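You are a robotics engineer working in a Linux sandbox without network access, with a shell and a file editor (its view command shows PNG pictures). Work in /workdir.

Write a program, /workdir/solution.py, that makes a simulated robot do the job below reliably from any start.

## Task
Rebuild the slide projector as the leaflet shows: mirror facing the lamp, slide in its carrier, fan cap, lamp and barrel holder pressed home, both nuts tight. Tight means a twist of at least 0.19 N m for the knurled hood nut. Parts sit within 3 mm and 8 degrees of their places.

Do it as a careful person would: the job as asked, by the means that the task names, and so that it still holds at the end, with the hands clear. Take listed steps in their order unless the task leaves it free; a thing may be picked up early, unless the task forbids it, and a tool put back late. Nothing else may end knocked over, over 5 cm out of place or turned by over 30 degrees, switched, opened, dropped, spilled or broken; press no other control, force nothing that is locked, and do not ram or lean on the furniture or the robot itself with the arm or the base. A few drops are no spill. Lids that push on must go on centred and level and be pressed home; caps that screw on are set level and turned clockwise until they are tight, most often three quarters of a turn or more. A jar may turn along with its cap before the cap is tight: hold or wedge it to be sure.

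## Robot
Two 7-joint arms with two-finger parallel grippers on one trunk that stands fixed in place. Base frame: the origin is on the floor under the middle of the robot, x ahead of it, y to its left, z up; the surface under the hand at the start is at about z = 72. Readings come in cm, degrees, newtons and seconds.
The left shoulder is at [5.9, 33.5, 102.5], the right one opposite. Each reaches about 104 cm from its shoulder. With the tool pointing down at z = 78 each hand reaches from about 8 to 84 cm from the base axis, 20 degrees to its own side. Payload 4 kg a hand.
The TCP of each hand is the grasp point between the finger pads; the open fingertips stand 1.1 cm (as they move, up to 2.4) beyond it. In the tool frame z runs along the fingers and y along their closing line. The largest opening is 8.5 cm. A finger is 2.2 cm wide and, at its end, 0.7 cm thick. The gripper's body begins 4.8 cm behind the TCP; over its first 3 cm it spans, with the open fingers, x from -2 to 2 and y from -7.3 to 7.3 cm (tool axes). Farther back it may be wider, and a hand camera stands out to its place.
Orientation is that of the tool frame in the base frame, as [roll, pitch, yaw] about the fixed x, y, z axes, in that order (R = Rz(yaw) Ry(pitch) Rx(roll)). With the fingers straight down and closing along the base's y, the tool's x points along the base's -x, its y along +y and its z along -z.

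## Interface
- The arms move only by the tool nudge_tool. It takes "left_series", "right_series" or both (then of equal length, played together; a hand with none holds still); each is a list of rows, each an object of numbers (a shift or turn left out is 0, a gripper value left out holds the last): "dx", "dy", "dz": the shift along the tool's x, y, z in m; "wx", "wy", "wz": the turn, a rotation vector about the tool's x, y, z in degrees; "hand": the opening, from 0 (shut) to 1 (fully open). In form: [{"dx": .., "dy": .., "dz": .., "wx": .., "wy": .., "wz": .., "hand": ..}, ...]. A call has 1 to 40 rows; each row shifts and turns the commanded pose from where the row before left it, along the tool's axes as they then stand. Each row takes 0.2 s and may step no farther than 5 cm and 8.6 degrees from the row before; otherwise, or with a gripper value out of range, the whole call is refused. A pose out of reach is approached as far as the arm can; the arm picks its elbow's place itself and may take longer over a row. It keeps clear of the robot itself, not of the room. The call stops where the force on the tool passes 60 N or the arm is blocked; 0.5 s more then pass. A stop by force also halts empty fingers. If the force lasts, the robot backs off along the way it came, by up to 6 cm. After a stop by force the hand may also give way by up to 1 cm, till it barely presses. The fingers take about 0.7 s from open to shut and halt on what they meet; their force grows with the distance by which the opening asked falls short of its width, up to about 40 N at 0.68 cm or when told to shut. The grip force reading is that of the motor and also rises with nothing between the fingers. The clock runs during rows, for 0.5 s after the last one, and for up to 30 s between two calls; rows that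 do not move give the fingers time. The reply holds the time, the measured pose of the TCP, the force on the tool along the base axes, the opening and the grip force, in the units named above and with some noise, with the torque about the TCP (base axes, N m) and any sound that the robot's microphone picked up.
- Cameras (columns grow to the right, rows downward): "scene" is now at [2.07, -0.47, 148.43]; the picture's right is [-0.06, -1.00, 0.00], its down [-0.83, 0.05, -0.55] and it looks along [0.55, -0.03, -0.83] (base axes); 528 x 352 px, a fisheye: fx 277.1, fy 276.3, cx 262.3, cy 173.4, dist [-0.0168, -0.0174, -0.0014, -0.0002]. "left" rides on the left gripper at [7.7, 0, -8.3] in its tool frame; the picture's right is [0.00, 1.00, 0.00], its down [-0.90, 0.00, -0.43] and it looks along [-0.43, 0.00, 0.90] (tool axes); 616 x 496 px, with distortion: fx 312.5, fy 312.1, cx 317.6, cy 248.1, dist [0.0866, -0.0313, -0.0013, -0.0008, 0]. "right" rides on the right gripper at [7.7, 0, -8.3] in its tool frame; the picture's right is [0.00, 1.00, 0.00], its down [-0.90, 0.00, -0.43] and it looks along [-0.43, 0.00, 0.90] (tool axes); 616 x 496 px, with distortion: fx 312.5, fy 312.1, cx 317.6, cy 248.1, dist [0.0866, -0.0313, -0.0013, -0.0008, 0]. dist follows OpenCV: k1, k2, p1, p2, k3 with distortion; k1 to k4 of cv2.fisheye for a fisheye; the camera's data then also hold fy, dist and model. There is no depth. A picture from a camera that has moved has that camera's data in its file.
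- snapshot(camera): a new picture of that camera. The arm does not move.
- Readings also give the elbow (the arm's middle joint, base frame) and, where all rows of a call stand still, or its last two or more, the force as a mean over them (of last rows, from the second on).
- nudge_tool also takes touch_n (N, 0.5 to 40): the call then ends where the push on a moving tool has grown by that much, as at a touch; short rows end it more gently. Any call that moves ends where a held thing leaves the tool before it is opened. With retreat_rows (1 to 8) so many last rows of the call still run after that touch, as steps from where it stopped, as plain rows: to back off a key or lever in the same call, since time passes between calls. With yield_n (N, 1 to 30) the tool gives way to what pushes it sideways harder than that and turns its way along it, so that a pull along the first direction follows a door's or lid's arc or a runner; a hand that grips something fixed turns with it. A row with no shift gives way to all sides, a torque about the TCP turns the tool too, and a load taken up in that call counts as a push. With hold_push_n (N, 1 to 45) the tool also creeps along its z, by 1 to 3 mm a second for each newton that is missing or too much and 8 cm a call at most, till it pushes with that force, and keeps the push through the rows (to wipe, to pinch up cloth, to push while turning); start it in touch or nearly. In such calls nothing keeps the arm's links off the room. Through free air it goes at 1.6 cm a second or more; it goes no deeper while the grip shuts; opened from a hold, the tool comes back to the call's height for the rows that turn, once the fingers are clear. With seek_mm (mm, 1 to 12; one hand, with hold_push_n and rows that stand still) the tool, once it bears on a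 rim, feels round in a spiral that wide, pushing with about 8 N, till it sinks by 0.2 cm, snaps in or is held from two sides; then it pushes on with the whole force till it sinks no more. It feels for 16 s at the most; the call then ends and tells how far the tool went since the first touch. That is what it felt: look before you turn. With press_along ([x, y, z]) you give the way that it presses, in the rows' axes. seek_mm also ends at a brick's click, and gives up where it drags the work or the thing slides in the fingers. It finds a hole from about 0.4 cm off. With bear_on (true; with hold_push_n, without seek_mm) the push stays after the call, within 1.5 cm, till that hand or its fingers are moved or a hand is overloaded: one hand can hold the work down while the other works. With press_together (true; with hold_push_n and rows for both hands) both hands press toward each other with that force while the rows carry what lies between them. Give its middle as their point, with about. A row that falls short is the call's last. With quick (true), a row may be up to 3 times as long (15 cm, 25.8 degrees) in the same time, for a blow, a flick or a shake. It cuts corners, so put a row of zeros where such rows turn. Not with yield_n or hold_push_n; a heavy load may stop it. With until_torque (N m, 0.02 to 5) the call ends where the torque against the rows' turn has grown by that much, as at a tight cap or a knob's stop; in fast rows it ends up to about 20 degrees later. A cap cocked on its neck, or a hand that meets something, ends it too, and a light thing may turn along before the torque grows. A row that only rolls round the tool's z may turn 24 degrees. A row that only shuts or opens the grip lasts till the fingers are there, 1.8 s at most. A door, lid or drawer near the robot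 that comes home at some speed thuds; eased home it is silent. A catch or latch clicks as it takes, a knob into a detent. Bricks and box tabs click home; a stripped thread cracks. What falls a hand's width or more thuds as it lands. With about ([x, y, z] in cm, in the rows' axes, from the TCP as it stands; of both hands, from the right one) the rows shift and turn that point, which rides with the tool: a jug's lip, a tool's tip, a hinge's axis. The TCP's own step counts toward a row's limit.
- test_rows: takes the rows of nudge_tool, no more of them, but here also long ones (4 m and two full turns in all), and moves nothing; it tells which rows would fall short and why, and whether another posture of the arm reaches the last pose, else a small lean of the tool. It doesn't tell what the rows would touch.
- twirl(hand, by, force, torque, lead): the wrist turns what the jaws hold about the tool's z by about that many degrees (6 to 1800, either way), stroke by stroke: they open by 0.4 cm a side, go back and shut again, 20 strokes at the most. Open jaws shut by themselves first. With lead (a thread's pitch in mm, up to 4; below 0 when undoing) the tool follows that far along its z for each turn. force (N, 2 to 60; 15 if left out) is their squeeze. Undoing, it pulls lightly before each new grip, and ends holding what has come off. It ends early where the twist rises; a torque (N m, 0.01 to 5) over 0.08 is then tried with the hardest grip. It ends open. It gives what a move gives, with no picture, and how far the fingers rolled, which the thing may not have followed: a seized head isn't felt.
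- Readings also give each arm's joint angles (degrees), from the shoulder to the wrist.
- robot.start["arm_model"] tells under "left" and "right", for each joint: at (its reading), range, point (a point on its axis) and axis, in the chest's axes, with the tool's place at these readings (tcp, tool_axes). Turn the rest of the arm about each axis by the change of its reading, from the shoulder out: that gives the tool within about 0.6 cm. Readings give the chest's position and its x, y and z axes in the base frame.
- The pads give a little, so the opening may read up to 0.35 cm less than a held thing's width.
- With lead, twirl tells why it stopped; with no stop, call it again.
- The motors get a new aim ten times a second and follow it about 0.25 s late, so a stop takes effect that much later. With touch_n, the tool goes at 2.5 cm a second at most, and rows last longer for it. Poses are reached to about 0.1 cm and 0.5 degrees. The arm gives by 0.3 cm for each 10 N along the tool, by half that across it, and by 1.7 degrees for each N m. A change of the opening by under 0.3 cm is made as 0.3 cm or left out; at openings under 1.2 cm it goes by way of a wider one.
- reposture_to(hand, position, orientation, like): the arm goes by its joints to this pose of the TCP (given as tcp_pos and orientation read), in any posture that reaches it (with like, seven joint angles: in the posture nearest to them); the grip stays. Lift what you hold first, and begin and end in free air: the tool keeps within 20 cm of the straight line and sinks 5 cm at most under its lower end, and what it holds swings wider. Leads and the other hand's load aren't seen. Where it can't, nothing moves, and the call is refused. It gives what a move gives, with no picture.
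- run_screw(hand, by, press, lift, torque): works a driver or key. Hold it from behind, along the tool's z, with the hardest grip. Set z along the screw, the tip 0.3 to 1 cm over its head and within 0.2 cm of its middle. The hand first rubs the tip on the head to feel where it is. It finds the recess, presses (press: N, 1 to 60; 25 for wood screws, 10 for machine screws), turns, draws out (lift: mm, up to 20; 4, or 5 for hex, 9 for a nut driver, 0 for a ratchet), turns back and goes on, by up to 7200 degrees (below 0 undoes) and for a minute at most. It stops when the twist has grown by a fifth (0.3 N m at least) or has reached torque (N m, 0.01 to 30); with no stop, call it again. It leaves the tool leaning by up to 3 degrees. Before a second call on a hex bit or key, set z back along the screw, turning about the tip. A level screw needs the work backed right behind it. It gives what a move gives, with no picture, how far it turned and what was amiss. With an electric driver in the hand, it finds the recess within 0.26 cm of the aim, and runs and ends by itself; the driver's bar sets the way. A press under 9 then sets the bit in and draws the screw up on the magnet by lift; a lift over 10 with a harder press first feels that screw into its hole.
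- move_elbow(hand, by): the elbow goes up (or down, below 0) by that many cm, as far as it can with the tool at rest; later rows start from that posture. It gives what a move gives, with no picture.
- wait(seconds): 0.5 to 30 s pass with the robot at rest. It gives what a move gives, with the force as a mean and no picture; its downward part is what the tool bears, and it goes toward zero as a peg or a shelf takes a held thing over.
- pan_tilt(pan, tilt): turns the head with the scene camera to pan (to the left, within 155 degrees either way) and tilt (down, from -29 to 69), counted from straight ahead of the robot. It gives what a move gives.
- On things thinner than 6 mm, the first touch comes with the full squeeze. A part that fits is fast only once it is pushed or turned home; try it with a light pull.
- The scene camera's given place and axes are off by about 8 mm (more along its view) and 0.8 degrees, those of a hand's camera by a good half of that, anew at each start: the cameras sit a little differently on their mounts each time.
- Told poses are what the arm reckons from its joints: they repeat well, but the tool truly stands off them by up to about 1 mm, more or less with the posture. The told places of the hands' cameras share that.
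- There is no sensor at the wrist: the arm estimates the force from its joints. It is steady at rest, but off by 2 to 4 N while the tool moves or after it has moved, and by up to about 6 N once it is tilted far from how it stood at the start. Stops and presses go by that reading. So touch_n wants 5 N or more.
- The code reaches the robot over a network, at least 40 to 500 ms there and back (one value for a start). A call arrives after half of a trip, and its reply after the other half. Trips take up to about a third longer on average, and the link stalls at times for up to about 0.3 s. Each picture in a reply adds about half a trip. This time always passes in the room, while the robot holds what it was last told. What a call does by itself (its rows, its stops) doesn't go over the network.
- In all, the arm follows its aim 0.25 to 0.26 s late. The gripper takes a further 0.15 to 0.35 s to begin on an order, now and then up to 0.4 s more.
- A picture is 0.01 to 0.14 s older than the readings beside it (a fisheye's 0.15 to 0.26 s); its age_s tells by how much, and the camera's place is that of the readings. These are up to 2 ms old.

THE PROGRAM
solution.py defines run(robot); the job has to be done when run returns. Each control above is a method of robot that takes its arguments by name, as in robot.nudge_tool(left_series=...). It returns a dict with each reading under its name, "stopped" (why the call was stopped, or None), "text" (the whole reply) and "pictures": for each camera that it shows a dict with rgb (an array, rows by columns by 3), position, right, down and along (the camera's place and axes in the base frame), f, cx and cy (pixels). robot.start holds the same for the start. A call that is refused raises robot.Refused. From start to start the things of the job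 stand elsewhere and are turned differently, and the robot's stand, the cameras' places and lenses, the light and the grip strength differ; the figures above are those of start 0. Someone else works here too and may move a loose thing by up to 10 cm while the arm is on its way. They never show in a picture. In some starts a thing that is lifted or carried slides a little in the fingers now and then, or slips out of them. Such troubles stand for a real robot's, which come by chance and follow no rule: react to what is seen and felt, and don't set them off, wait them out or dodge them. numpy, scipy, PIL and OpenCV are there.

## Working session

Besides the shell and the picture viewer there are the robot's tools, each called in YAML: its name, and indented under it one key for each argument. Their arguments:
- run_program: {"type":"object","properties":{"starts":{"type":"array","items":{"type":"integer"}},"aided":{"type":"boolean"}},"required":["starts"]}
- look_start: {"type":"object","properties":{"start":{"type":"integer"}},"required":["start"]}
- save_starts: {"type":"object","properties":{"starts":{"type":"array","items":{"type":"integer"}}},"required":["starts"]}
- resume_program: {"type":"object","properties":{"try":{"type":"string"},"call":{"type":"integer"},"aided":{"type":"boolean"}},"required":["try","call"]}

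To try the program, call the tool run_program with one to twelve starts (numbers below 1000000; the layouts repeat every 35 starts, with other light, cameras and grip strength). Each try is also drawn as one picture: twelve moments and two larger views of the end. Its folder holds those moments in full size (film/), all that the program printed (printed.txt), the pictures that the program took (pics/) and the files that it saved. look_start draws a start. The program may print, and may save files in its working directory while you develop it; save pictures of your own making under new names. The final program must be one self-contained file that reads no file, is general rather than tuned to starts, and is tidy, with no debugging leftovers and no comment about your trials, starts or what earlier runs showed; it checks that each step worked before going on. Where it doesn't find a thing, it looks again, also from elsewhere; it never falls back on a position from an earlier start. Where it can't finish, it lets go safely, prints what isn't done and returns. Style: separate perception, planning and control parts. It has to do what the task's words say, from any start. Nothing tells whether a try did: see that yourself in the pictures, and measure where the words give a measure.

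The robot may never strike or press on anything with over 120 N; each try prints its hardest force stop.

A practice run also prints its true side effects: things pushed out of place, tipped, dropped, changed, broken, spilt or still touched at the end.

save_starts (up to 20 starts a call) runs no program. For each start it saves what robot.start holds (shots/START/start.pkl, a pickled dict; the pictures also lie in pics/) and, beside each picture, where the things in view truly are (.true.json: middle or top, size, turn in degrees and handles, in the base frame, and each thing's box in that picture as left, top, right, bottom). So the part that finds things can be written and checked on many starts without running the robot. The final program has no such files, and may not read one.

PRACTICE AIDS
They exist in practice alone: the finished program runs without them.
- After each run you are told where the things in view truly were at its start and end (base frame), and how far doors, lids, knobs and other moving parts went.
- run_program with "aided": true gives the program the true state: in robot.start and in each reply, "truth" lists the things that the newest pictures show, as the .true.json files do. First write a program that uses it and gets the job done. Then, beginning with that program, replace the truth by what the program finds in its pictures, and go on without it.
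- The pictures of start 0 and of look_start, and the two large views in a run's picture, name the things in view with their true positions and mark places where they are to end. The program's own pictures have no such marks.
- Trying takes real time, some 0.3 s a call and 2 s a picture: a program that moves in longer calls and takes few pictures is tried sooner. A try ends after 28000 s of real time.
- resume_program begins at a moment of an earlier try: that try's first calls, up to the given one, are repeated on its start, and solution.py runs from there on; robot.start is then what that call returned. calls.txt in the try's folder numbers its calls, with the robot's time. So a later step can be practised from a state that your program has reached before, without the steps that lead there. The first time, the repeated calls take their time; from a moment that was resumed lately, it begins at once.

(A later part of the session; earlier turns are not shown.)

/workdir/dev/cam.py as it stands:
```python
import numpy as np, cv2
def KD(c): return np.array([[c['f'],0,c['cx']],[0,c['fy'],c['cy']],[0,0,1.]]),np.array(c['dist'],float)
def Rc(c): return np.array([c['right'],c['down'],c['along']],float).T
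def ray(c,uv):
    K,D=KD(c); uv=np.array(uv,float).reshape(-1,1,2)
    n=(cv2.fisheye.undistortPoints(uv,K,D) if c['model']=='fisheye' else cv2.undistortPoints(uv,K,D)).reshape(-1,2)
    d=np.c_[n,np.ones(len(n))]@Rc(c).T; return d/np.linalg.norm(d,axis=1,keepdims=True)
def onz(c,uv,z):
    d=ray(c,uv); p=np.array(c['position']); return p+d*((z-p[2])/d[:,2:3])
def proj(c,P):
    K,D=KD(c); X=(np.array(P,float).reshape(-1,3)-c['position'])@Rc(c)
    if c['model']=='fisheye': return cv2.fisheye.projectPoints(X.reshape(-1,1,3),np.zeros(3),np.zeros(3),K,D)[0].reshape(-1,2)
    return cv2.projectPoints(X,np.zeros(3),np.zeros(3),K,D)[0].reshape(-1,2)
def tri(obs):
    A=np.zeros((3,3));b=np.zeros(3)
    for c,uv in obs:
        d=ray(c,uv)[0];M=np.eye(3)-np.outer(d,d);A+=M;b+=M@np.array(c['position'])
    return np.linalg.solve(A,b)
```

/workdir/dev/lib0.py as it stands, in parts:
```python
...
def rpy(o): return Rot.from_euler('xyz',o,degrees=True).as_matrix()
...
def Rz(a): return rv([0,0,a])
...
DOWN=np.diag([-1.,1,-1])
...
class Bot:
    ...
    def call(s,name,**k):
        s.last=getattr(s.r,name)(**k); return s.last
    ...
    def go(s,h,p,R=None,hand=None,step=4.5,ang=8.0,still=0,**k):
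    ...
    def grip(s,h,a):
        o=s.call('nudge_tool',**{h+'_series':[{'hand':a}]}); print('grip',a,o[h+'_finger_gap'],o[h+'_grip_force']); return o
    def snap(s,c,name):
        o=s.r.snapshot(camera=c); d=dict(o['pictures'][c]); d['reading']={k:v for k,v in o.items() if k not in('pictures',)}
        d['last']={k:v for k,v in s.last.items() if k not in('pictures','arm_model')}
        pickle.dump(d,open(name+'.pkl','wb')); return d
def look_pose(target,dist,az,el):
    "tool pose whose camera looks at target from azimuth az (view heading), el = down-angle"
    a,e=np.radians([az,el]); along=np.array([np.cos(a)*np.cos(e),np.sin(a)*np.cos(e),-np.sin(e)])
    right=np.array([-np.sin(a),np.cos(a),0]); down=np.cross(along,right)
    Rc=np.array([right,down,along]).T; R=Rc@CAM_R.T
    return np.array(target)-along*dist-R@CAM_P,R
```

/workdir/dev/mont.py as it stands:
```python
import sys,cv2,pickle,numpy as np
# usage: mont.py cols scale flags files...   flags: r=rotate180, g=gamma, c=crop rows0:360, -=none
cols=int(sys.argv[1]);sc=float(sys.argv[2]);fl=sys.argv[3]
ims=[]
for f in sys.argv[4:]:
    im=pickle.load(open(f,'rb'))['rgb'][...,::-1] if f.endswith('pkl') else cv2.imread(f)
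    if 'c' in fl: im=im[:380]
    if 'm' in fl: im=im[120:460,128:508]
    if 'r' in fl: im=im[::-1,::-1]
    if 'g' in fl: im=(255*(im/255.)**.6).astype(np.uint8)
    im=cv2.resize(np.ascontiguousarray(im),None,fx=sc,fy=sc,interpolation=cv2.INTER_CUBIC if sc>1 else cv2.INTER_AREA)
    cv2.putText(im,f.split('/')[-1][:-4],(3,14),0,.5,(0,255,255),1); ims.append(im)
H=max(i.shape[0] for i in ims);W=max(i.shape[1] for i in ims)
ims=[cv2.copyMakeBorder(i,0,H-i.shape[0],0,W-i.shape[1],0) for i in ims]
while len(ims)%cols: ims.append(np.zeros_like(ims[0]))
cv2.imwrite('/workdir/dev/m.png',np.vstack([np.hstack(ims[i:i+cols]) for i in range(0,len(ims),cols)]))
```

View /workdir/dev/m1.png

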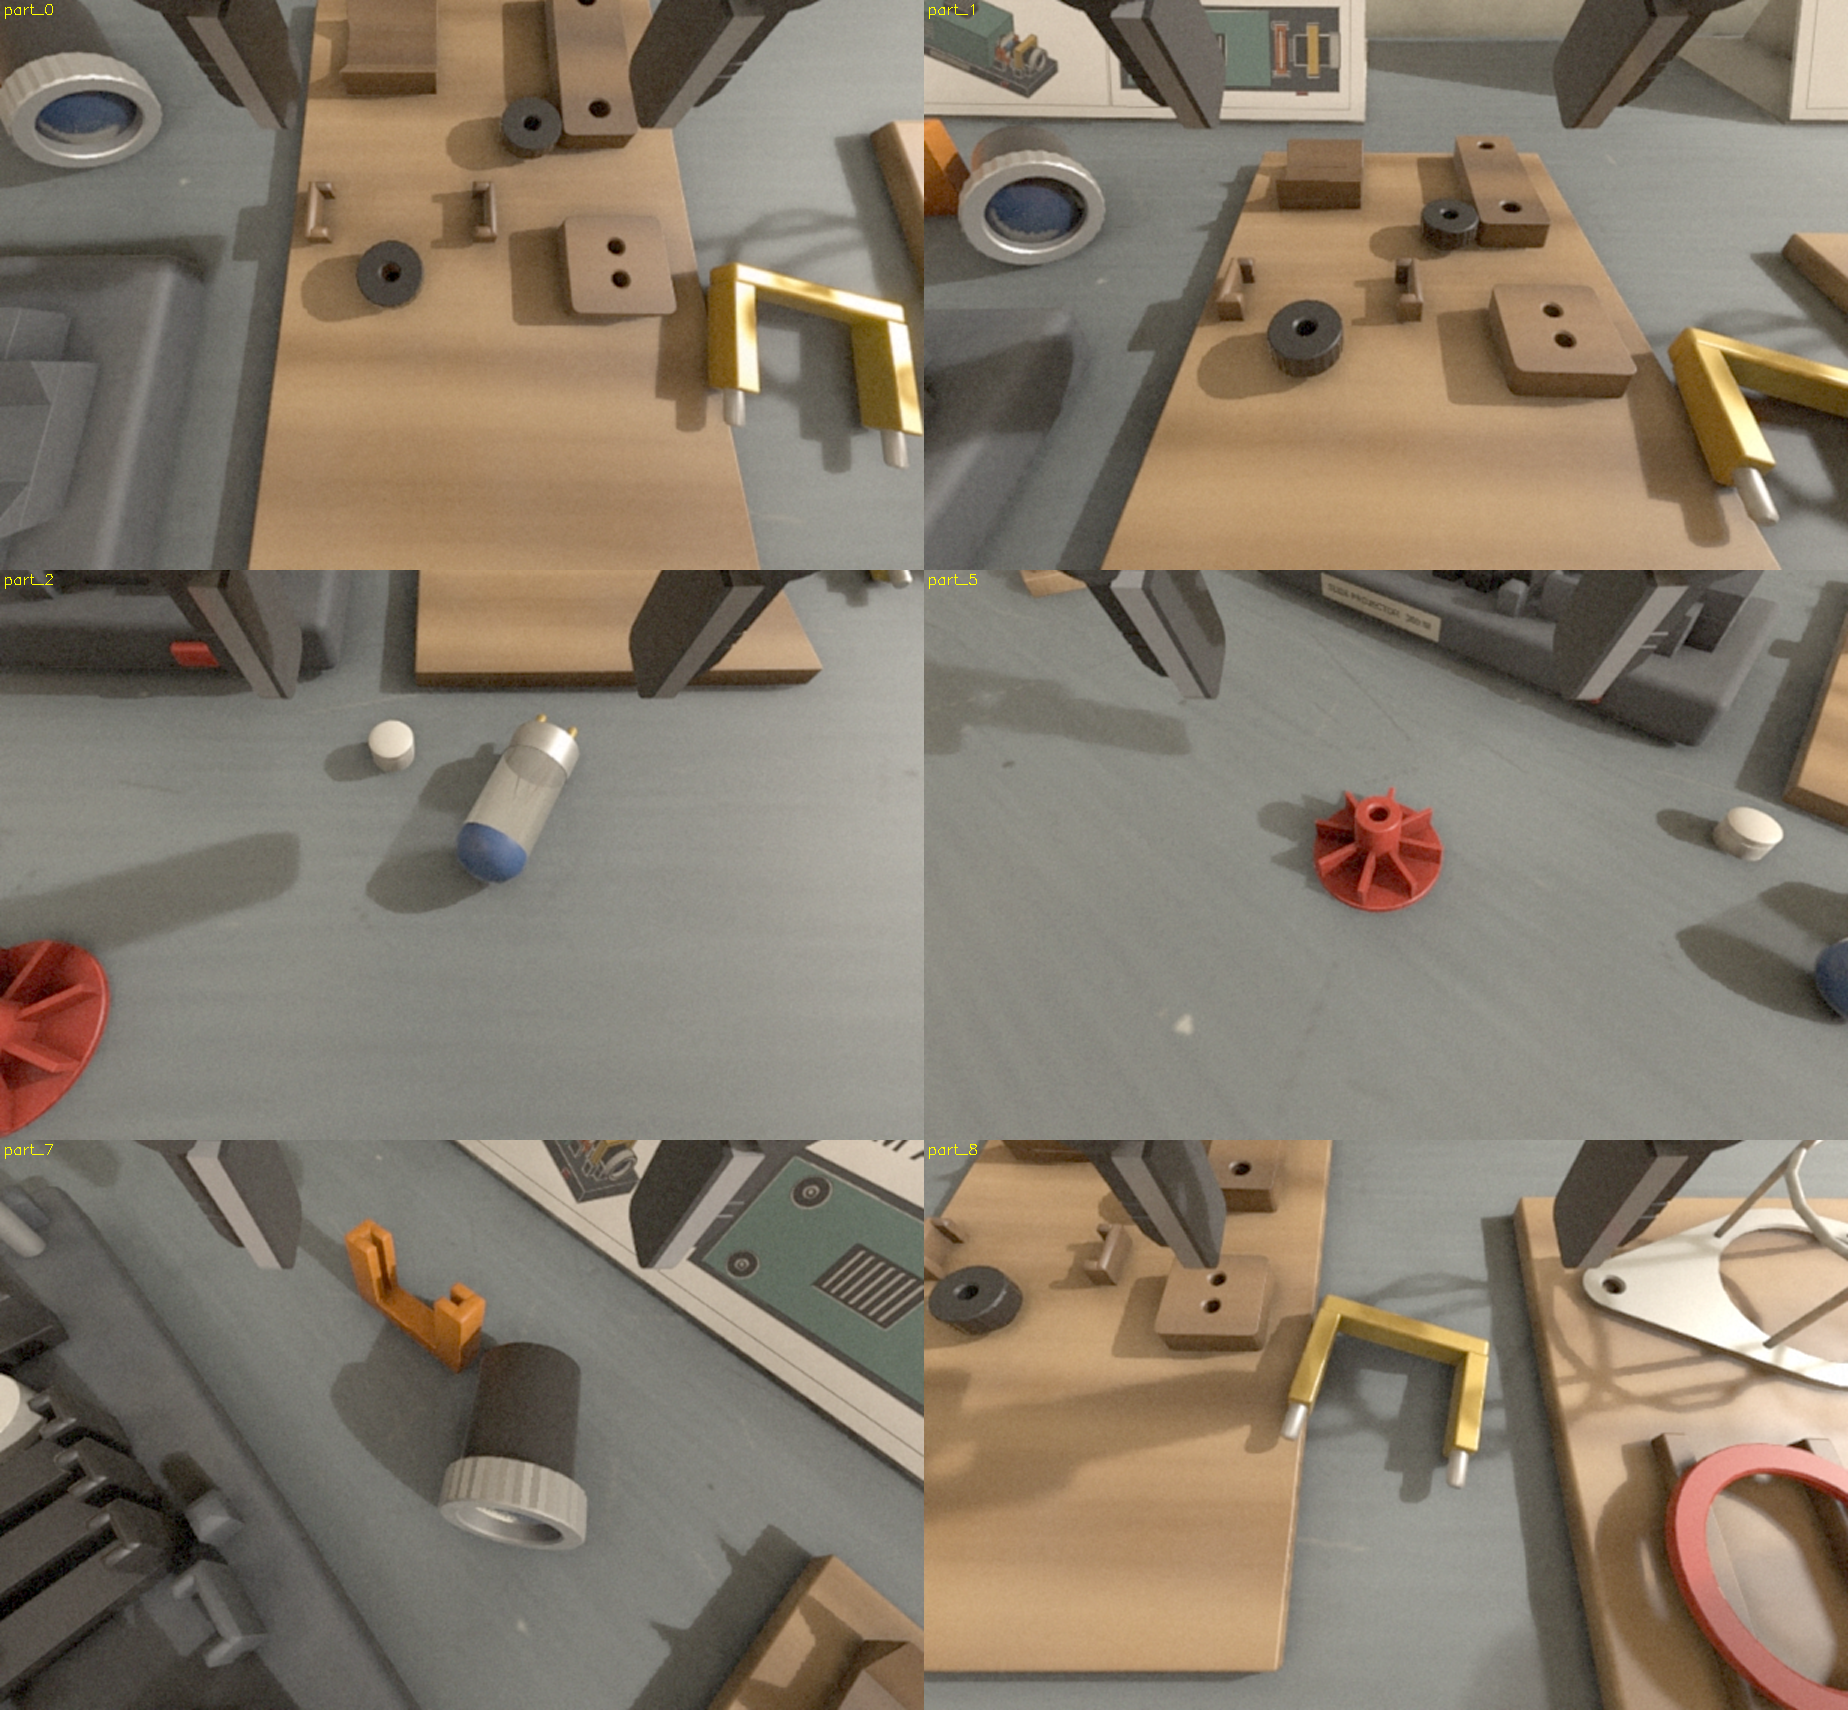

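View /workdir/dev/m.png

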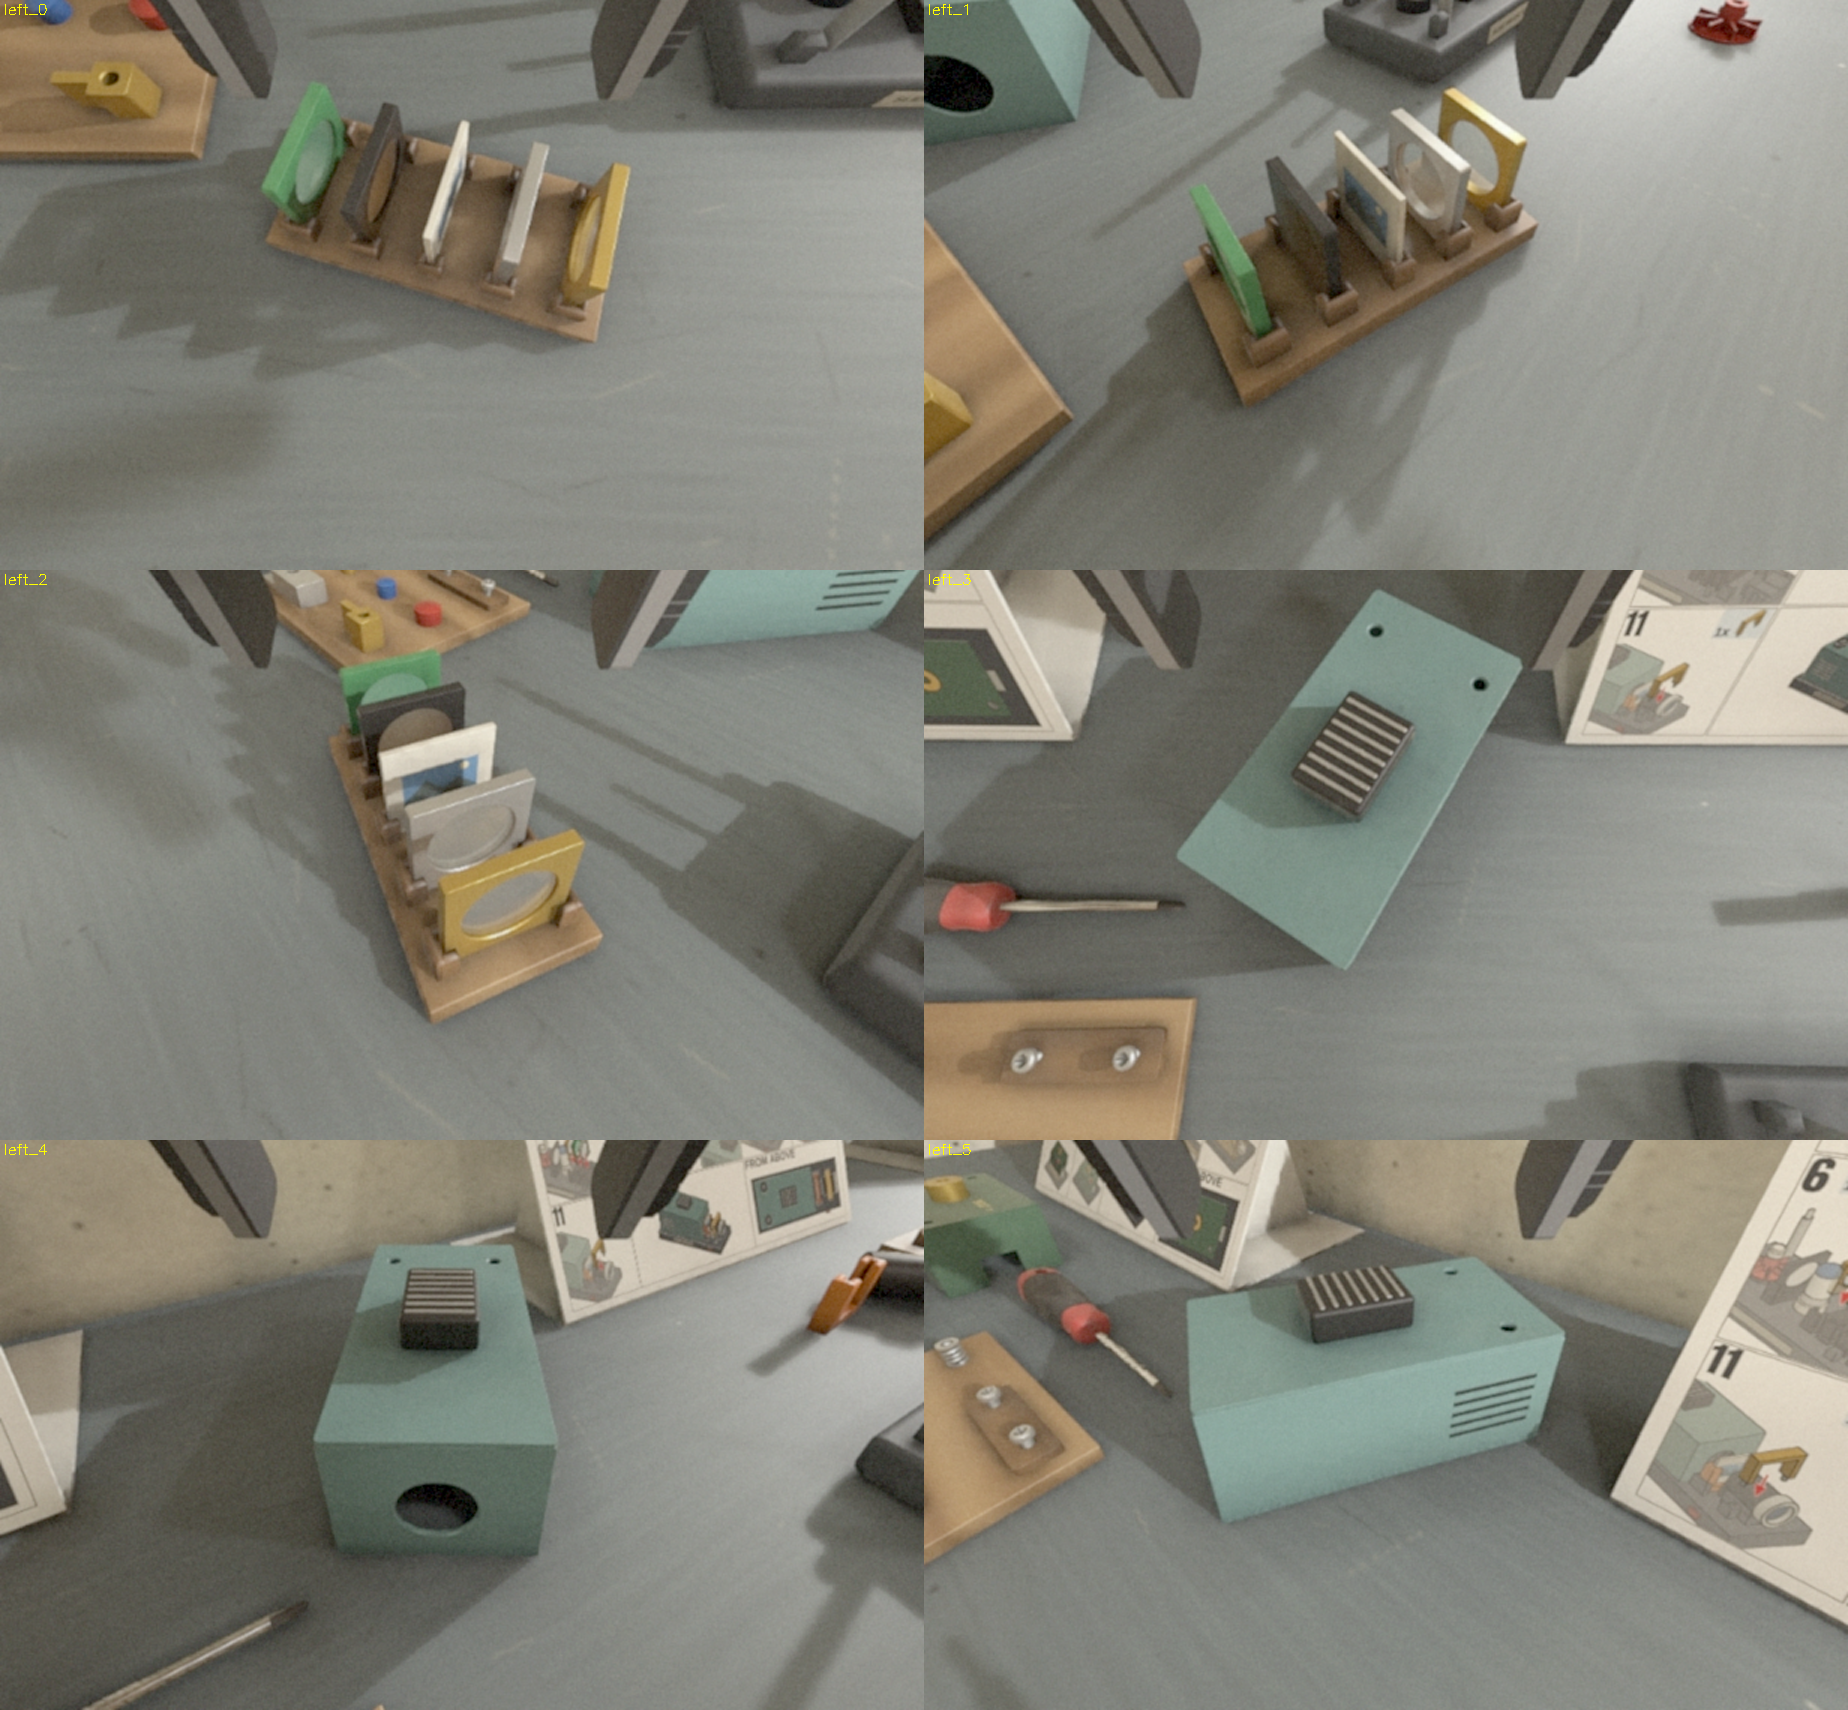

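```bash
cd /workdir
python3 - <<'E'
import json
for s in range(35):
    seen={}
    for c in ['scene','right','left']:
        for t in json.load(open(f'shots/{s}/pics/000_{c}.true.json'))['things']: seen[t['name']]=t
    n=['lamp mirror','brass-framed lens','green heat filter','steel-framed lens','colour slide']
    o=sorted(n,key=lambda k:seen[k]['centre'][1])
    print(s,[k.split()[-2][:5] if k!='colour slide' else 'slide' for k in o],[int(seen[k]['yaw']) for k in n],[seen[k]['tilt'] for k in n],seen['colour slide']['centre'])
E
cat > dev/ba0.py <<'E'
import sys,glob,pickle,numpy as np,cv2
from cam import *
from scipy.optimize import least_squares
from scipy.spatial.transform import Rotation as Rot
from lib0 import rpy
fs=sorted(glob.glob('../runs/005_start0/leaf*.pkl')+glob.glob('../runs/005_start0/base*.pkl')+glob.glob('../runs/005_start0/part*.pkl')+glob.glob('../runs/004_start0/leaf*.pkl'))
C=[pickle.load(open(f,'rb')) for f in fs]
for c in C[:40:5]:
    R=rpy(c['reading']['right_orientation']);p=np.array(c['reading']['right_tcp_pos'])
    print((R.T@(c['position']-p)).round(3),(R.T@Rc(c)).round(4).ravel(),c['age_s'])
E
cd dev; python3 ba0.py; python3 -c "import torch" ; python3 -c "import numba"; pip list 2>/dev/null
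```

```text
0 ['brass', 'steel', 'slide', 'lamp', 'heat'] [-107, -107, -107, -107, -107] [0, 0, 0, 0, 0] [42.9, 25.8, 75.7]
1 ['brass', 'steel', 'slide', 'lamp', 'heat'] [-116, -116, -116, -116, -116] [0, 0, 0, 0, 0] [56.7, 34.3, 75.7]
2 ['brass', 'steel', 'slide', 'lamp', 'heat'] [-85, -85, -85, -85, -85] [0, 0, 0, 0, 0] [51.1, 20.1, 75.7]
3 ['brass', 'steel', 'slide', 'lamp', 'heat'] [-106, -106, -106, -106, -106] [0, 0, 0, 0, 0] [52.2, 37.3, 75.7]
4 ['brass', 'steel', 'slide', 'lamp', 'heat'] [-120, -120, -120, -120, -120] [0, 0, 0, 0, 0] [49.7, 35.5, 75.7]
5 ['brass', 'steel', 'slide', 'lamp', 'heat'] [-105, -105, -105, -105, -105] [0, 0, 0, 0, 0] [53.0, 26.8, 75.7]
6 ['brass', 'steel', 'slide', 'lamp', 'heat'] [-83, -83, -83, -83, -83] [0, 0, 0, 0, 0] [56.8, 17.4, 75.7]
7 ['brass', 'steel', 'slide', 'lamp', 'heat'] [-101, -101, -101, -101, -101] [0, 0, 0, 0, 0] [54.3, 35.1, 75.7]
8 ['brass', 'steel', 'slide', 'lamp', 'heat'] [-75, -75, -75, -75, -75] [0, 0, 0, 0, 0] [51.8, 24.4, 75.7]
9 ['brass', 'steel', 'slide', 'lamp', 'heat'] [-112, -112, -112, -112, -112] [0, 0, 0, 0, 0] [47.5, 28.8, 75.7]
10 ['brass', 'steel', 'slide', 'lamp', 'heat'] [-82, -82, -82, -82, -82] [0, 0, 0, 0, 0] [53.7, 32.8, 75.7]
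11 ['brass', 'steel', 'slide', 'lamp', 'heat'] [-111, -111, -111, -111, -111] [0, 0, 0, 0, 0] [52.5, 20.5, 75.7]
12 ['brass', 'steel', 'slide', 'lamp', 'heat'] [-104, -104, -104, -104, -104] [0, 0, 0, 0, 0] [54.0, 29.9, 75.7]
13 ['brass', 'steel', 'slide', 'lamp', 'heat'] [-111, -111, -111, -111, -111] [0, 0, 0, 0, 0] [54.2, 30.3, 75.7]
14 ['brass', 'steel', 'slide', 'lamp', 'heat'] [-96, -96, -96, -96, -96] [0, 0, 0, 0, 0] [50.8, 16.6, 75.7]
15 ['brass', 'steel', 'slide', 'lamp', 'heat'] [-71, -71, -71, -71, -71] [0, 0, 0, 0, 0] [52.9, 28.2, 75.7]
16 ['brass', 'steel', 'slide', 'lamp', 'heat'] [-107, -107, -107, -107, -107] [0, 0, 0, 0, 0] [45.3, 12.7, 75.7]
17 ['brass', 'steel', 'slide', 'lamp', 'heat'] [-95, -95, -95, -95, -95] [0, 0, 0, 0, 0] [51.5, 23.9, 75.7]
18 ['brass', 'steel', 'slide', 'lamp', 'heat'] [-75, -75, -75, -75, -75] [0, 0, 0, 0, 0] [51.5, 29.0, 75.7]
19 ['brass', 'steel', 'slide', 'lamp', 'heat'] [-90, -90, -90, -90, -90] [0, 0, 0, 0, 0] [46.1, 13.2, 75.7]
20 ['brass', 'steel', 'slide', 'lamp', 'heat'] [-67, -67, -67, -67, -67] [0, 0, 0, 0, 0] [45.4, 24.1, 75.7]
21 ['brass', 'steel', 'slide', 'lamp', 'heat'] [-87, -87, -87, -87, -87] [0, 0, 0, 0, 0] [42.3, 31.6, 75.7]
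22 ['brass', 'steel', 'slide', 'lamp', 'heat'] [-66, -66, -66, -66, -66] [0, 0, 0, 0, 0] [57.3, 19.4, 75.7]
23 ['brass', 'steel', 'slide', 'lamp', 'heat'] [-98, -98, -98, -98, -98] [0, 0, 0, 0, 0] [49.2, 37.8, 75.7]
24 ['brass', 'steel', 'slide', 'lamp', 'heat'] [-50, -50, -50, -50, -50] [0, 0, 0, 0, 0] [52.7, 22.5, 75.7]
25 ['brass', 'steel', 'slide', 'lamp', 'heat'] [-94, -94, -94, -94, -94] [0, 0, 0, 0, 0] [54.5, 26.2, 75.7]
26 ['brass', 'steel', 'slide', 'lamp', 'heat'] [-86, -86, -86, -86, -86] [0, 0, 0, 0, 0] [56.4, 26.1, 75.7]
27 ['brass', 'steel', 'slide', 'lamp', 'heat'] [-112, -112, -112, -112, -112] [0, 0, 0, 0, 0] [55.1, 29.5, 75.7]
28 ['brass', 'steel', 'slide', 'lamp', 'heat'] [-90, -90, -90, -90, -90] [0, 0, 0, 0, 0] [58.0, 16.4, 75.7]
29 ['brass', 'steel', 'slide', 'lamp', 'heat'] [-94, -94, -94, -94, -94] [0, 0, 0, 0, 0] [51.5, 16.2, 75.7]
30 ['brass', 'steel', 'slide', 'lamp', 'heat'] [-97, -97, -97, -97, -97] [0, 0, 0, 0, 0] [56.0, 25.8, 75.7]
31 ['brass', 'steel', 'slide', 'lamp', 'heat'] [-124, -124, -124, -124, -124] [0, 0, 0, 0, 0] [59.3, 29.0, 75.7]
32 ['brass', 'steel', 'slide', 'lamp', 'heat'] [-107, -107, -107, -107, -107] [0, 0, 0, 0, 0] [52.3, 25.9, 75.7]
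33 ['brass', 'steel', 'slide', 'lamp', 'heat'] [-89, -89, -89, -89, -89] [0, 0, 0, 0, 0] [51.2, 27.6, 75.7]
34 ['brass', 'steel', 'slide', 'lamp', 'heat'] [-116, -116, -116, -116, -116] [0, 0, 0, 0, 0] [49.9, 17.9, 75.7]Traceback (most recent call last):
  File "/workdir/dev/ba0.py", line 9, in <module>
    R=rpy(c['reading']['right_orientation']);p=np.array(c['reading']['right_tcp_pos'])
          ~~~~~~~~~~~~^^^^^^^^^^^^^^^^^^^^^
KeyError: 'right_orientation'
Traceback (most recent call last):
  File "<string>", line 1, in <module>
    import torch
ModuleNotFoundError: No module named 'torch'
Traceback (most recent call last):
  File "<string>", line 1, in <module>
    import numba
ModuleNotFoundError: No module named 'numba'
```

```bash
cd /workdir; cat > dev/e1.py <<'E'
def run(robot):
    b=Bot(robot)
    def pr(tag,h='right'):
        o=b.last; print(tag,o['t'],o[h+'_tcp_pos'],o[h+'_orientation'],o[h+'_contact_force'],o[h+'_ft_torque'],o[h+'_finger_gap'],o[h+'_grip_force'],o['stopped'])
    b.go('right',[40,-30,90],DOWN); pr('after')
    for i in range(4): b.call('wait',seconds=0.5); pr('wait')
    for i in range(2): b.call('nudge_tool',right_series=[{}]); pr('zero')
    for i in range(4): b.call('nudge_tool',right_series=[{'dx':0.0003}]); pr('dx.03')
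    for i in range(4): b.call('nudge_tool',right_series=[{'dy':0.001}]); pr('dy.1')
    for i in range(4): b.call('nudge_tool',right_series=[{'wx':0.2}]); pr('wx.2')
    b.call('nudge_tool',right_series=[{'dy':-0.04}]*3+[{}]*3); pr('dy-12 still3')
    b.call('wait',seconds=0.5); pr('wait')
    b.call('nudge_tool',right_series=[{'dy':0.04}]*3); pr('dy+12')
    b.call('nudge_tool',right_series=[{'dy':-0.04}]*3); pr('dy-12')
    b.call('wait',seconds=1); pr('wait')
    b.go('right',[36,-35,78],DOWN)
    for a in (1,.8,.6,.4,.2,.1,0):
        b.grip('right',a)
        b.call('nudge_tool',right_series=[{'dz':0.005}]*12,touch_n=6); pr('touch %.1f'%a)
        b.call('wait',seconds=0.5); pr('wait')
        b.go('right',[36,-35,76],DOWN)
    print(b.last['text'])
    o=b.call('reposture_to',hand='right',position=[45,-10,95],orientation=[180,0,180],like=[0,25,0,95,0,60,90]); print(o['text'])
    o=robot.test_rows(right_series=[{'dx':-0.5}]); print(o)
    b.go('right',[45,-10,100],DOWN)
    for a in (1,.6,.3,0):
        b.grip('right',a); b.snap('right',f'fing_{a}')
    # see the right gripper with the left camera
    p,R=look_pose([45,-10,107],30,-90,0); print(p,R)
    b.go('left',p,R)
    for yaw in (0,-90):
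        b.go('right',[45,-10,100],Rz(yaw)@DOWN)
        for a in (1,.5,.15,0):
            b.grip('right',a); b.snap('left',f'grip_{yaw}_{a}')
E
cat dev/lib0.py dev/e1.py > solution.py
```

```text
(no output)
```

run_program:
  starts: [0]

```text
start 0: the program ran to its end; ended at 94 s after 83 calls; force stops 0; side effects: none; picture: runs/006_start0/film.png
truly, at the start (base frame, cm): lamp mirror middle [43.8, 28.8, 75.7], turned -107.0 degrees; brass-framed lens middle [41.1, 19.9, 75.7], turned -107.0 degrees; green heat filter middle [44.7, 31.7, 75.7], turned -107.0 degrees; steel-framed lens middle [42.0, 22.8, 75.7], turned -107.0 degrees; fan wheel middle [36.1, -10.6, 73.2], turned -65.0 degrees; slide carrier middle [68.8, -4.4, 74.3], turned -172.0 degrees; colour slide middle [42.9, 25.8, 75.7], turned -107.0 degrees; lens barrel middle [67.8, -11.8, 74.2], turned -144.0 degrees; lamp hood middle [75.1, 28.9, 76.9], turned 149.0 degrees; fan cap middle [45.2, -20.4, 72.6], turned -110.0 degrees; projector lamp middle [43.0, -25.0, 73.2], turned 151.0 degrees; barrel holder middle [56.6, -40.2, 73.3], turned -90.0 degrees; knurled hood nut middle [65.5, -30.9, 73.7], turned 98.0 degrees; knurled hood nut middle [59.4, -25.4, 73.7], turned -86.0 degrees; projector base middle [54.3, -3.3, 77.9], turned -90.0 degrees; lens rack middle [42.9, 25.8, 73.3], turned -107.0 degrees
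truly, at the end (base frame, cm): lamp mirror middle [43.8, 28.8, 75.7], turned -107.0 degrees; brass-framed lens middle [41.1, 19.9, 75.7], turned -107.0 degrees; green heat filter middle [44.7, 31.7, 75.7], turned -107.0 degrees; steel-framed lens middle [42.0, 22.8, 75.7], turned -107.0 degrees; fan wheel middle [36.1, -10.6, 73.2], turned -65.0 degrees; slide carrier middle [68.8, -4.4, 74.3], turned -172.0 degrees; colour slide middle [42.9, 25.8, 75.7], turned -107.0 degrees; lens barrel middle [67.8, -11.8, 74.2], turned -144.0 degrees; lamp hood middle [75.1, 28.9, 76.9], turned 149.0 degrees; fan cap middle [45.2, -20.4, 72.6], turned -110.0 degrees; projector lamp middle [43.0, -25.0, 73.2], turned 151.0 degrees; barrel holder middle [56.6, -40.2, 73.3], turned -90.0 degrees; knurled hood nut middle [65.5, -30.9, 73.7], turned 98.0 degrees; knurled hood nut middle [59.4, -25.4, 73.7], turned -86.0 degrees; projector base middle [54.3, -3.3, 77.9], turned -90.0 degrees; projector parts board middle [61.0, -29.2, 73.4], turned -90.0 degrees
torque: [0.1, -0.09, -0.21]
right_finger_gap: 0.0
right_grip_force: 31.9
right_joint angles: [-27.0, 38.1, -30.7, 133.1, 55.7, 22.0, 128.4]
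right_elbow: [28.6, -45.19, 135.81]
right joints allow a turn about the tool's z of: [360.0, -70.0]
chest position: [0.01, 0.01, 102.48]
chest axes: [[1.0, 0.0, 0.0], [0.0, 1.0, 0.0], [0.0, 0.0, 1.0]]
head pan, tilt: [-3.5, 56.4]
t: 65.3
left_tcp_pos: [49.67, 22.11, 103.98]
left_orientation: [180.0, 0.0, 180.0]
left_contact_force: [-2.2, 1.2, -0.3]
left_ft_torque: [-0.5, -0.49, 0.02]
left_finger_gap: 8.51
left_grip_force: 0.1
left_joint angles: [-6.8, 23.0, -31.0, 82.2, 11.9, 78.0, 155.3]
left_elbow: [22.01, 35.5, 141.29]
right_tcp_pos: [45.04, -9.99, 95.08]
right_orientation: [179.9, 0.1, 180.0]
right_contact_force: [-0.5, -1.6, -1.0]
right_ft_torque: [0.29, -0.07, -0.14]
right_finger_gap: 0.0
right_grip_force: 32.3
right_joint angles: [1.8, 31.5, -44.4, 92.3, 23.6, 65.9, 128.3]
right_elbow: [27.61, -32.99, 138.6]
chest position: [0.01, 0.01, 102.48]
chest axes: [[1.0, 0.0, 0.0], [0.0, 1.0, 0.0], [0.0, 0.0, 1.0]]
head pan, tilt: [-3.5, 56.4]
{'stopped': None, 'text': 'right hand would fall short: row 1 (row 1: joint 4 at its end (1 is at the shoulder); short by 23.1 cm and 0.0 degrees; no clear posture reaches the last pose from here)', 'right hand would fall short': 'row 1 (row 1: joint 4 at its end (1 is at the shoulder); short by 23.1 cm and 0.0 degrees; no clear posture reaches the last pose from here)', 'pictures': {}}
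go right [ 45 -10 100] err [-0.01 -0.07 -0.06] [ 0.1 -0.1 -0.1] F [0.2, -0.3, -1.2] gap 0.0 None t 66.4 q [0.7, 28.6, -46.1, 87.0, 21.1, 73.3, 130.6] []
grip 1 8.51 0.1
grip 0.6 5.12 0.2
grip 0.3 2.61 0.1
grip 0 0.0 31.4
[ 45.        9.19647 110.38499] [[-2.63176597e-17  1.00000000e+00  5.52866797e-17]
 [ 4.29800000e-01  6.12323400e-17 -9.02900000e-01]
 [-9.02900000e-01  0.00000000e+00 -4.29800000e-01]]
go left [ 45.     9.2  110.38] err [ 0.02  0.12 -0.05] [0.52 0.8  1.58] F [-1.9, 0.6, 0.3] gap 8.51 None t 76.9 q [-6.1, 103.7, -175.4, 107.7, 84.8, 111.2, 175.2] []
go right [ 45 -10 100] err [0.06 0.04 0.03] [-0.2 -0.1 -0.1] F [0.1, 0.5, -1.0] gap 0.0 None t 77.7 q [1.3, 28.8, -45.9, 86.5, 21.3, 73.8, 130.3] []
grip 1 8.51 0.1
grip 0.5 4.32 0.0
grip 0.15 1.32 0.1
grip 0 0.0 31.0
go right [ 45 -10 100] err [-0.01 -0.04  0.02] [-0.1 -0.3  0.2] F [1.0, -1.0, -0.7] gap 0.0 None t 87.8 q [13.9, 23.8, -24.4, 87.4, 10.4, 70.9, 50.3] []
grip 1 8.51 0.1
grip 0.5 4.22 0.0
grip 0.15 1.25 0.1
grip 0 0.0 29.4
```

```bash
cd /workdir; r=$(ls -d runs/*|tail -1); grep -v "^go\|^left\|^chest\|^head" $r/printed.txt | cut -c1-600 | head -90
```

```text
after 1.8 [39.91, -30.01, 90.05] [179.9, 0.2, 180.0] [0.4, 0.4, -0.6] [0.28, 0.08, -0.08] 8.51 0.1 None
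wait 2.9 [39.96, -30.0, 90.03] [180.0, 0.0, 180.0] [0.6, 0.7, -0.5] [0.18, 0.11, -0.1] 8.51 0.1 None
wait 4.0 [39.96, -30.0, 90.03] [180.0, 0.1, 180.0] [0.5, 0.6, -0.5] [0.18, 0.09, -0.1] 8.51 0.0 None
wait 5.1 [39.96, -30.0, 90.03] [180.0, 0.1, 180.0] [0.6, 0.7, -0.4] [0.18, 0.11, -0.1] 8.51 0.1 None
wait 6.2 [39.96, -30.0, 90.03] [180.0, 0.1, 180.0] [0.6, 0.6, -0.4] [0.19, 0.11, -0.1] 8.51 0.1 None
zero 7.0 [39.96, -30.0, 90.03] [180.0, 0.1, 180.0] [0.4, 0.7, -0.2] [0.18, 0.09, -0.11] 8.51 0.0 None
zero 7.8 [39.96, -30.0, 90.03] [180.0, 0.0, 180.0] [0.6, 0.6, -0.5] [0.19, 0.11, -0.1] 8.51 0.1 None
dx.03 8.7 [39.96, -30.0, 90.03] [180.0, 0.0, 180.0] [0.5, 0.7, -0.3] [0.19, 0.09, -0.1] 8.51 0.0 None
dx.03 9.5 [39.96, -30.0, 90.03] [180.0, 0.0, 180.0] [0.5, 0.6, -0.3] [0.2, 0.11, -0.11] 8.51 0.0 None
dx.03 10.3 [39.84, -29.96, 90.04] [180.0, 0.1, 180.0] [1.0, -0.3, -0.6] [0.28, 0.19, -0.14] 8.51 0.0 None
dx.03 11.1 [39.85, -29.96, 90.04] [180.0, 0.1, 180.0] [1.0, -0.3, -0.7] [0.27, 0.18, -0.15] 8.51 0.0 None
dy.1 11.9 [39.84, -29.88, 90.03] [180.0, 0.1, 180.0] [1.2, -0.1, -0.9] [0.22, 0.13, -0.16] 8.51 0.1 None
dy.1 12.7 [39.86, -29.79, 90.03] [180.0, 0.1, 180.0] [1.0, -0.3, -1.0] [0.27, 0.1, -0.2] 8.51 0.1 None
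dy.1 13.5 [39.87, -29.66, 90.02] [180.0, 0.1, 180.0] [0.6, -0.4, -0.8] [0.24, -0.01, -0.15] 8.51 0.2 None
dy.1 14.3 [39.88, -29.58, 90.03] [180.0, 0.1, 180.0] [0.4, -0.8, -0.6] [0.29, -0.06, -0.17] 8.51 0.0 None
wx.2 15.1 [39.88, -29.59, 90.03] [180.0, 0.0, 180.0] [0.3, -0.7, -0.7] [0.29, -0.07, -0.17] 8.51 0.0 None
wx.2 15.9 [39.86, -29.59, 90.03] [-179.5, 0.0, -180.0] [0.6, -0.1, 0.2] [0.15, 0.0, -0.2] 8.51 0.0 None
wx.2 16.8 [39.86, -29.6, 90.03] [-179.5, 0.0, -180.0] [0.6, -0.1, 0.2] [0.17, 0.01, -0.2] 8.51 0.0 None
wx.2 17.6 [39.86, -29.6, 90.03] [-179.5, 0.0, -180.0] [0.6, -0.2, 0.2] [0.17, 0.01, -0.2] 8.51 0.1 None
dy-12 still3 19.4 [39.85, -41.58, 90.2] [-179.0, 0.0, -179.9] [0.3, 0.4, -0.8] [0.0, 0.33, 0.0] 8.51 0.1 None
wait 20.5 [39.86, -41.57, 90.21] [-179.0, 0.0, -179.9] [0.2, 0.3, -0.8] [0.02, 0.32, 0.0] 8.51 0.0 None
dy+12 21.7 [39.82, -29.56, 89.97] [-178.8, 0.0, -179.9] [0.7, -2.0, -0.6] [0.27, 0.12, -0.06] 8.51 0.1 None
dy-12 23.7 [39.86, -41.56, 90.14] [-179.0, 0.0, -179.9] [0.3, -1.1, 0.0] [0.25, 0.14, 0.04] 8.51 0.0 None
wait 25.3 [39.87, -41.54, 90.15] [-179.1, 0.0, -179.9] [0.2, -1.1, 0.0] [0.23, 0.12, 0.04] 8.51 0.0 None
grip 1 8.51 0.1
touch 1.0 31.2 [35.92, -35.15, 73.1] [-180.0, -0.2, 179.9] [-0.6, 0.3, 0.1] [0.0, 0.05, -0.02] 8.51 0.4 stopped in row 12 (right hand): the force on the tool changed by as much as was asked; the commanded pose now lies on the row's line, as far along as the tool got
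wait 32.3 [35.97, -35.13, 73.11] [179.9, -0.2, 180.0] [0.0, 0.3, -0.7] [0.06, 0.04, 0.01] 8.51 0.2 None
grip 0.8 6.8 0.0
touch 0.8 36.3 [35.97, -34.95, 73.68] [-180.0, 0.2, -180.0] [-0.2, -1.0, 2.3] [0.08, 0.17, 0.13] 6.83 1.1 stopped in row 6 (right hand): the force on the tool changed by as much as was asked; the commanded pose now lies on the row's line, as far along as the tool got
wait 37.4 [35.99, -34.96, 73.68] [-180.0, 0.3, 179.9] [-0.4, -0.8, 1.5] [0.08, 0.17, 0.14] 6.83 0.3 None
grip 0.6 5.12 0.0
touch 0.6 41.1 [36.03, -34.9, 74.08] [180.0, -0.2, 179.9] [0.0, -0.3, 1.8] [0.15, 0.08, -0.05] 5.12 0.2 stopped in row 6 (right hand): the force on the tool changed by as much as was asked; the commanded pose now lies on the row's line, as far along as the tool got
wait 42.2 [36.04, -35.01, 74.1] [180.0, -0.2, 179.9] [1.2, -0.2, -0.3] [0.09, 0.23, 0.03] 5.12 0.0 None
grip 0.4 3.4 0.1
touch 0.4 45.9 [35.93, -34.99, 74.32] [180.0, -0.2, 179.9] [1.4, 0.0, 1.8] [0.06, 0.31, 0.04] 3.43 0.0 stopped in row 5 (right hand): the force on the tool changed by as much as was asked; the commanded pose now lies on the row's line, as far along as the tool got
wait 47.0 [35.95, -34.99, 74.32] [180.0, -0.2, 179.9] [1.8, 0.1, 0.8] [0.07, 0.3, 0.05] 3.43 0.2 None
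grip 0.2 1.72 0.1
touch 0.2 50.8 [35.97, -35.01, 74.44] [180.0, 0.2, -179.5] [-0.4, -1.3, 1.4] [0.15, 0.04, 0.03] 1.72 0.0 stopped in row 5 (right hand): the force on the tool changed by as much as was asked; the commanded pose now lies on the row's line, as far along as the tool got
wait 51.9 [36.0, -34.99, 74.44] [180.0, 0.3, -179.5] [-0.2, -0.5, 0.1] [0.16, 0.02, 0.03] 1.72 0.4 None
grip 0.1 0.82 0.1
touch 0.1 55.6 [35.94, -34.99, 74.44] [-179.9, -0.2, 179.6] [0.6, -1.8, 2.2] [0.33, 0.26, 0.04] 0.82 0.0 stopped in row 5 (right hand): the force on the tool changed by as much as was asked; the commanded pose now lies on the row's line, as far along as the tool got
wait 56.7 [35.97, -34.98, 74.44] [-179.9, -0.1, 179.6] [1.1, -1.6, 1.2] [0.35, 0.27, 0.04] 0.82 0.0 None
grip 0 0.0 32.2
touch 0.0 60.3 [36.07, -34.94, 74.42] [-179.9, -0.1, -179.9] [0.8, -0.8, 1.6] [0.18, 0.14, -0.11] 0.0 31.6 stopped in row 5 (right hand): the force on the tool changed by as much as was asked; the commanded pose now lies on the row's line, as far along as the tool got
wait 61.4 [36.1, -34.96, 74.42] [-179.9, -0.1, -179.9] [1.2, -1.0, 0.3] [0.17, 0.13, -0.1] 0.0 32.7 None
t: 62.2
right_tcp_pos: [35.96, -35.06, 75.96]
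right_orientation: [179.7, 0.0, -179.9]
right_contact_force: [-0.7, -0.3, -0.9]
right_ft_torque: [0.1, -0.09, -0.21]
right_finger_gap: 0.0
right_grip_force: 31.9
right_joint angles: [-27.0, 38.1, -30.7, 133.1, 55.7, 22.0, 128.4]
right_elbow: [28.6, -45.19, 135.81]
right joints allow a turn about the tool's z of: [360.0, -70.0]
t: 65.3
right_tcp_pos: [45.04, -9.99, 95.08]
right_orientation: [179.9, 0.1, 180.0]
right_contact_force: [-0.5, -1.6, -1.0]
right_ft_torque: [0.29, -0.07, -0.14]
right_finger_gap: 0.0
right_grip_force: 32.3
right_joint angles: [1.8, 31.5, -44.4, 92.3, 23.6, 65.9, 128.3]
right_elbow: [27.61, -32.99, 138.6]
{'stopped': None, 'text': 'right hand would fall short: row 1 (row 1: joint 4 at its end (1 is at the shoulder); short by 23.1 cm and 0.0 degrees; no clear posture reaches the last pose from here)', 'right hand would fall short': 'row 1 (row 1: joint 4 at its end (1 is at the shoulder); short by 23.1 cm and 0.0 degrees; no clear posture reaches the last pose from here)', 'pictures': {}}
grip 1 8.51 0.1
grip 0.6 5.12 0.2
grip 0.3 2.61 0.1
grip 0 0.0 31.4
[ 45.        9.19647 110.38499] [[-2.63176597e-17  1.00000000e+00  5.52866797e-17]
 [ 4.29800000e-01  6.12323400e-17 -9.02900000e-01]
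 [-9.02900000e-01  0.00000000e+00 -4.29800000e-01]]
grip 1 8.51 0.1
grip 0.5 4.32 0.0
grip 0.15 1.32 0.1
grip 0 0.0 31.0
grip 1 8.51 0.1
grip 0.5 4.22 0.0
grip 0.15 1.25 0.1
grip 0 0.0 29.4
```

```bash
cd /workdir; r=runs/006_start0; python3 dev/mont.py 4 0.75 rg $r/grip_0_{1,0.5,0.15,0}.pkl $r/grip_-90_{1,0.5,0.15,0}.pkl $r/fing_{1,0.6,0.3,0}.pkl
```

```text
(no output)
```

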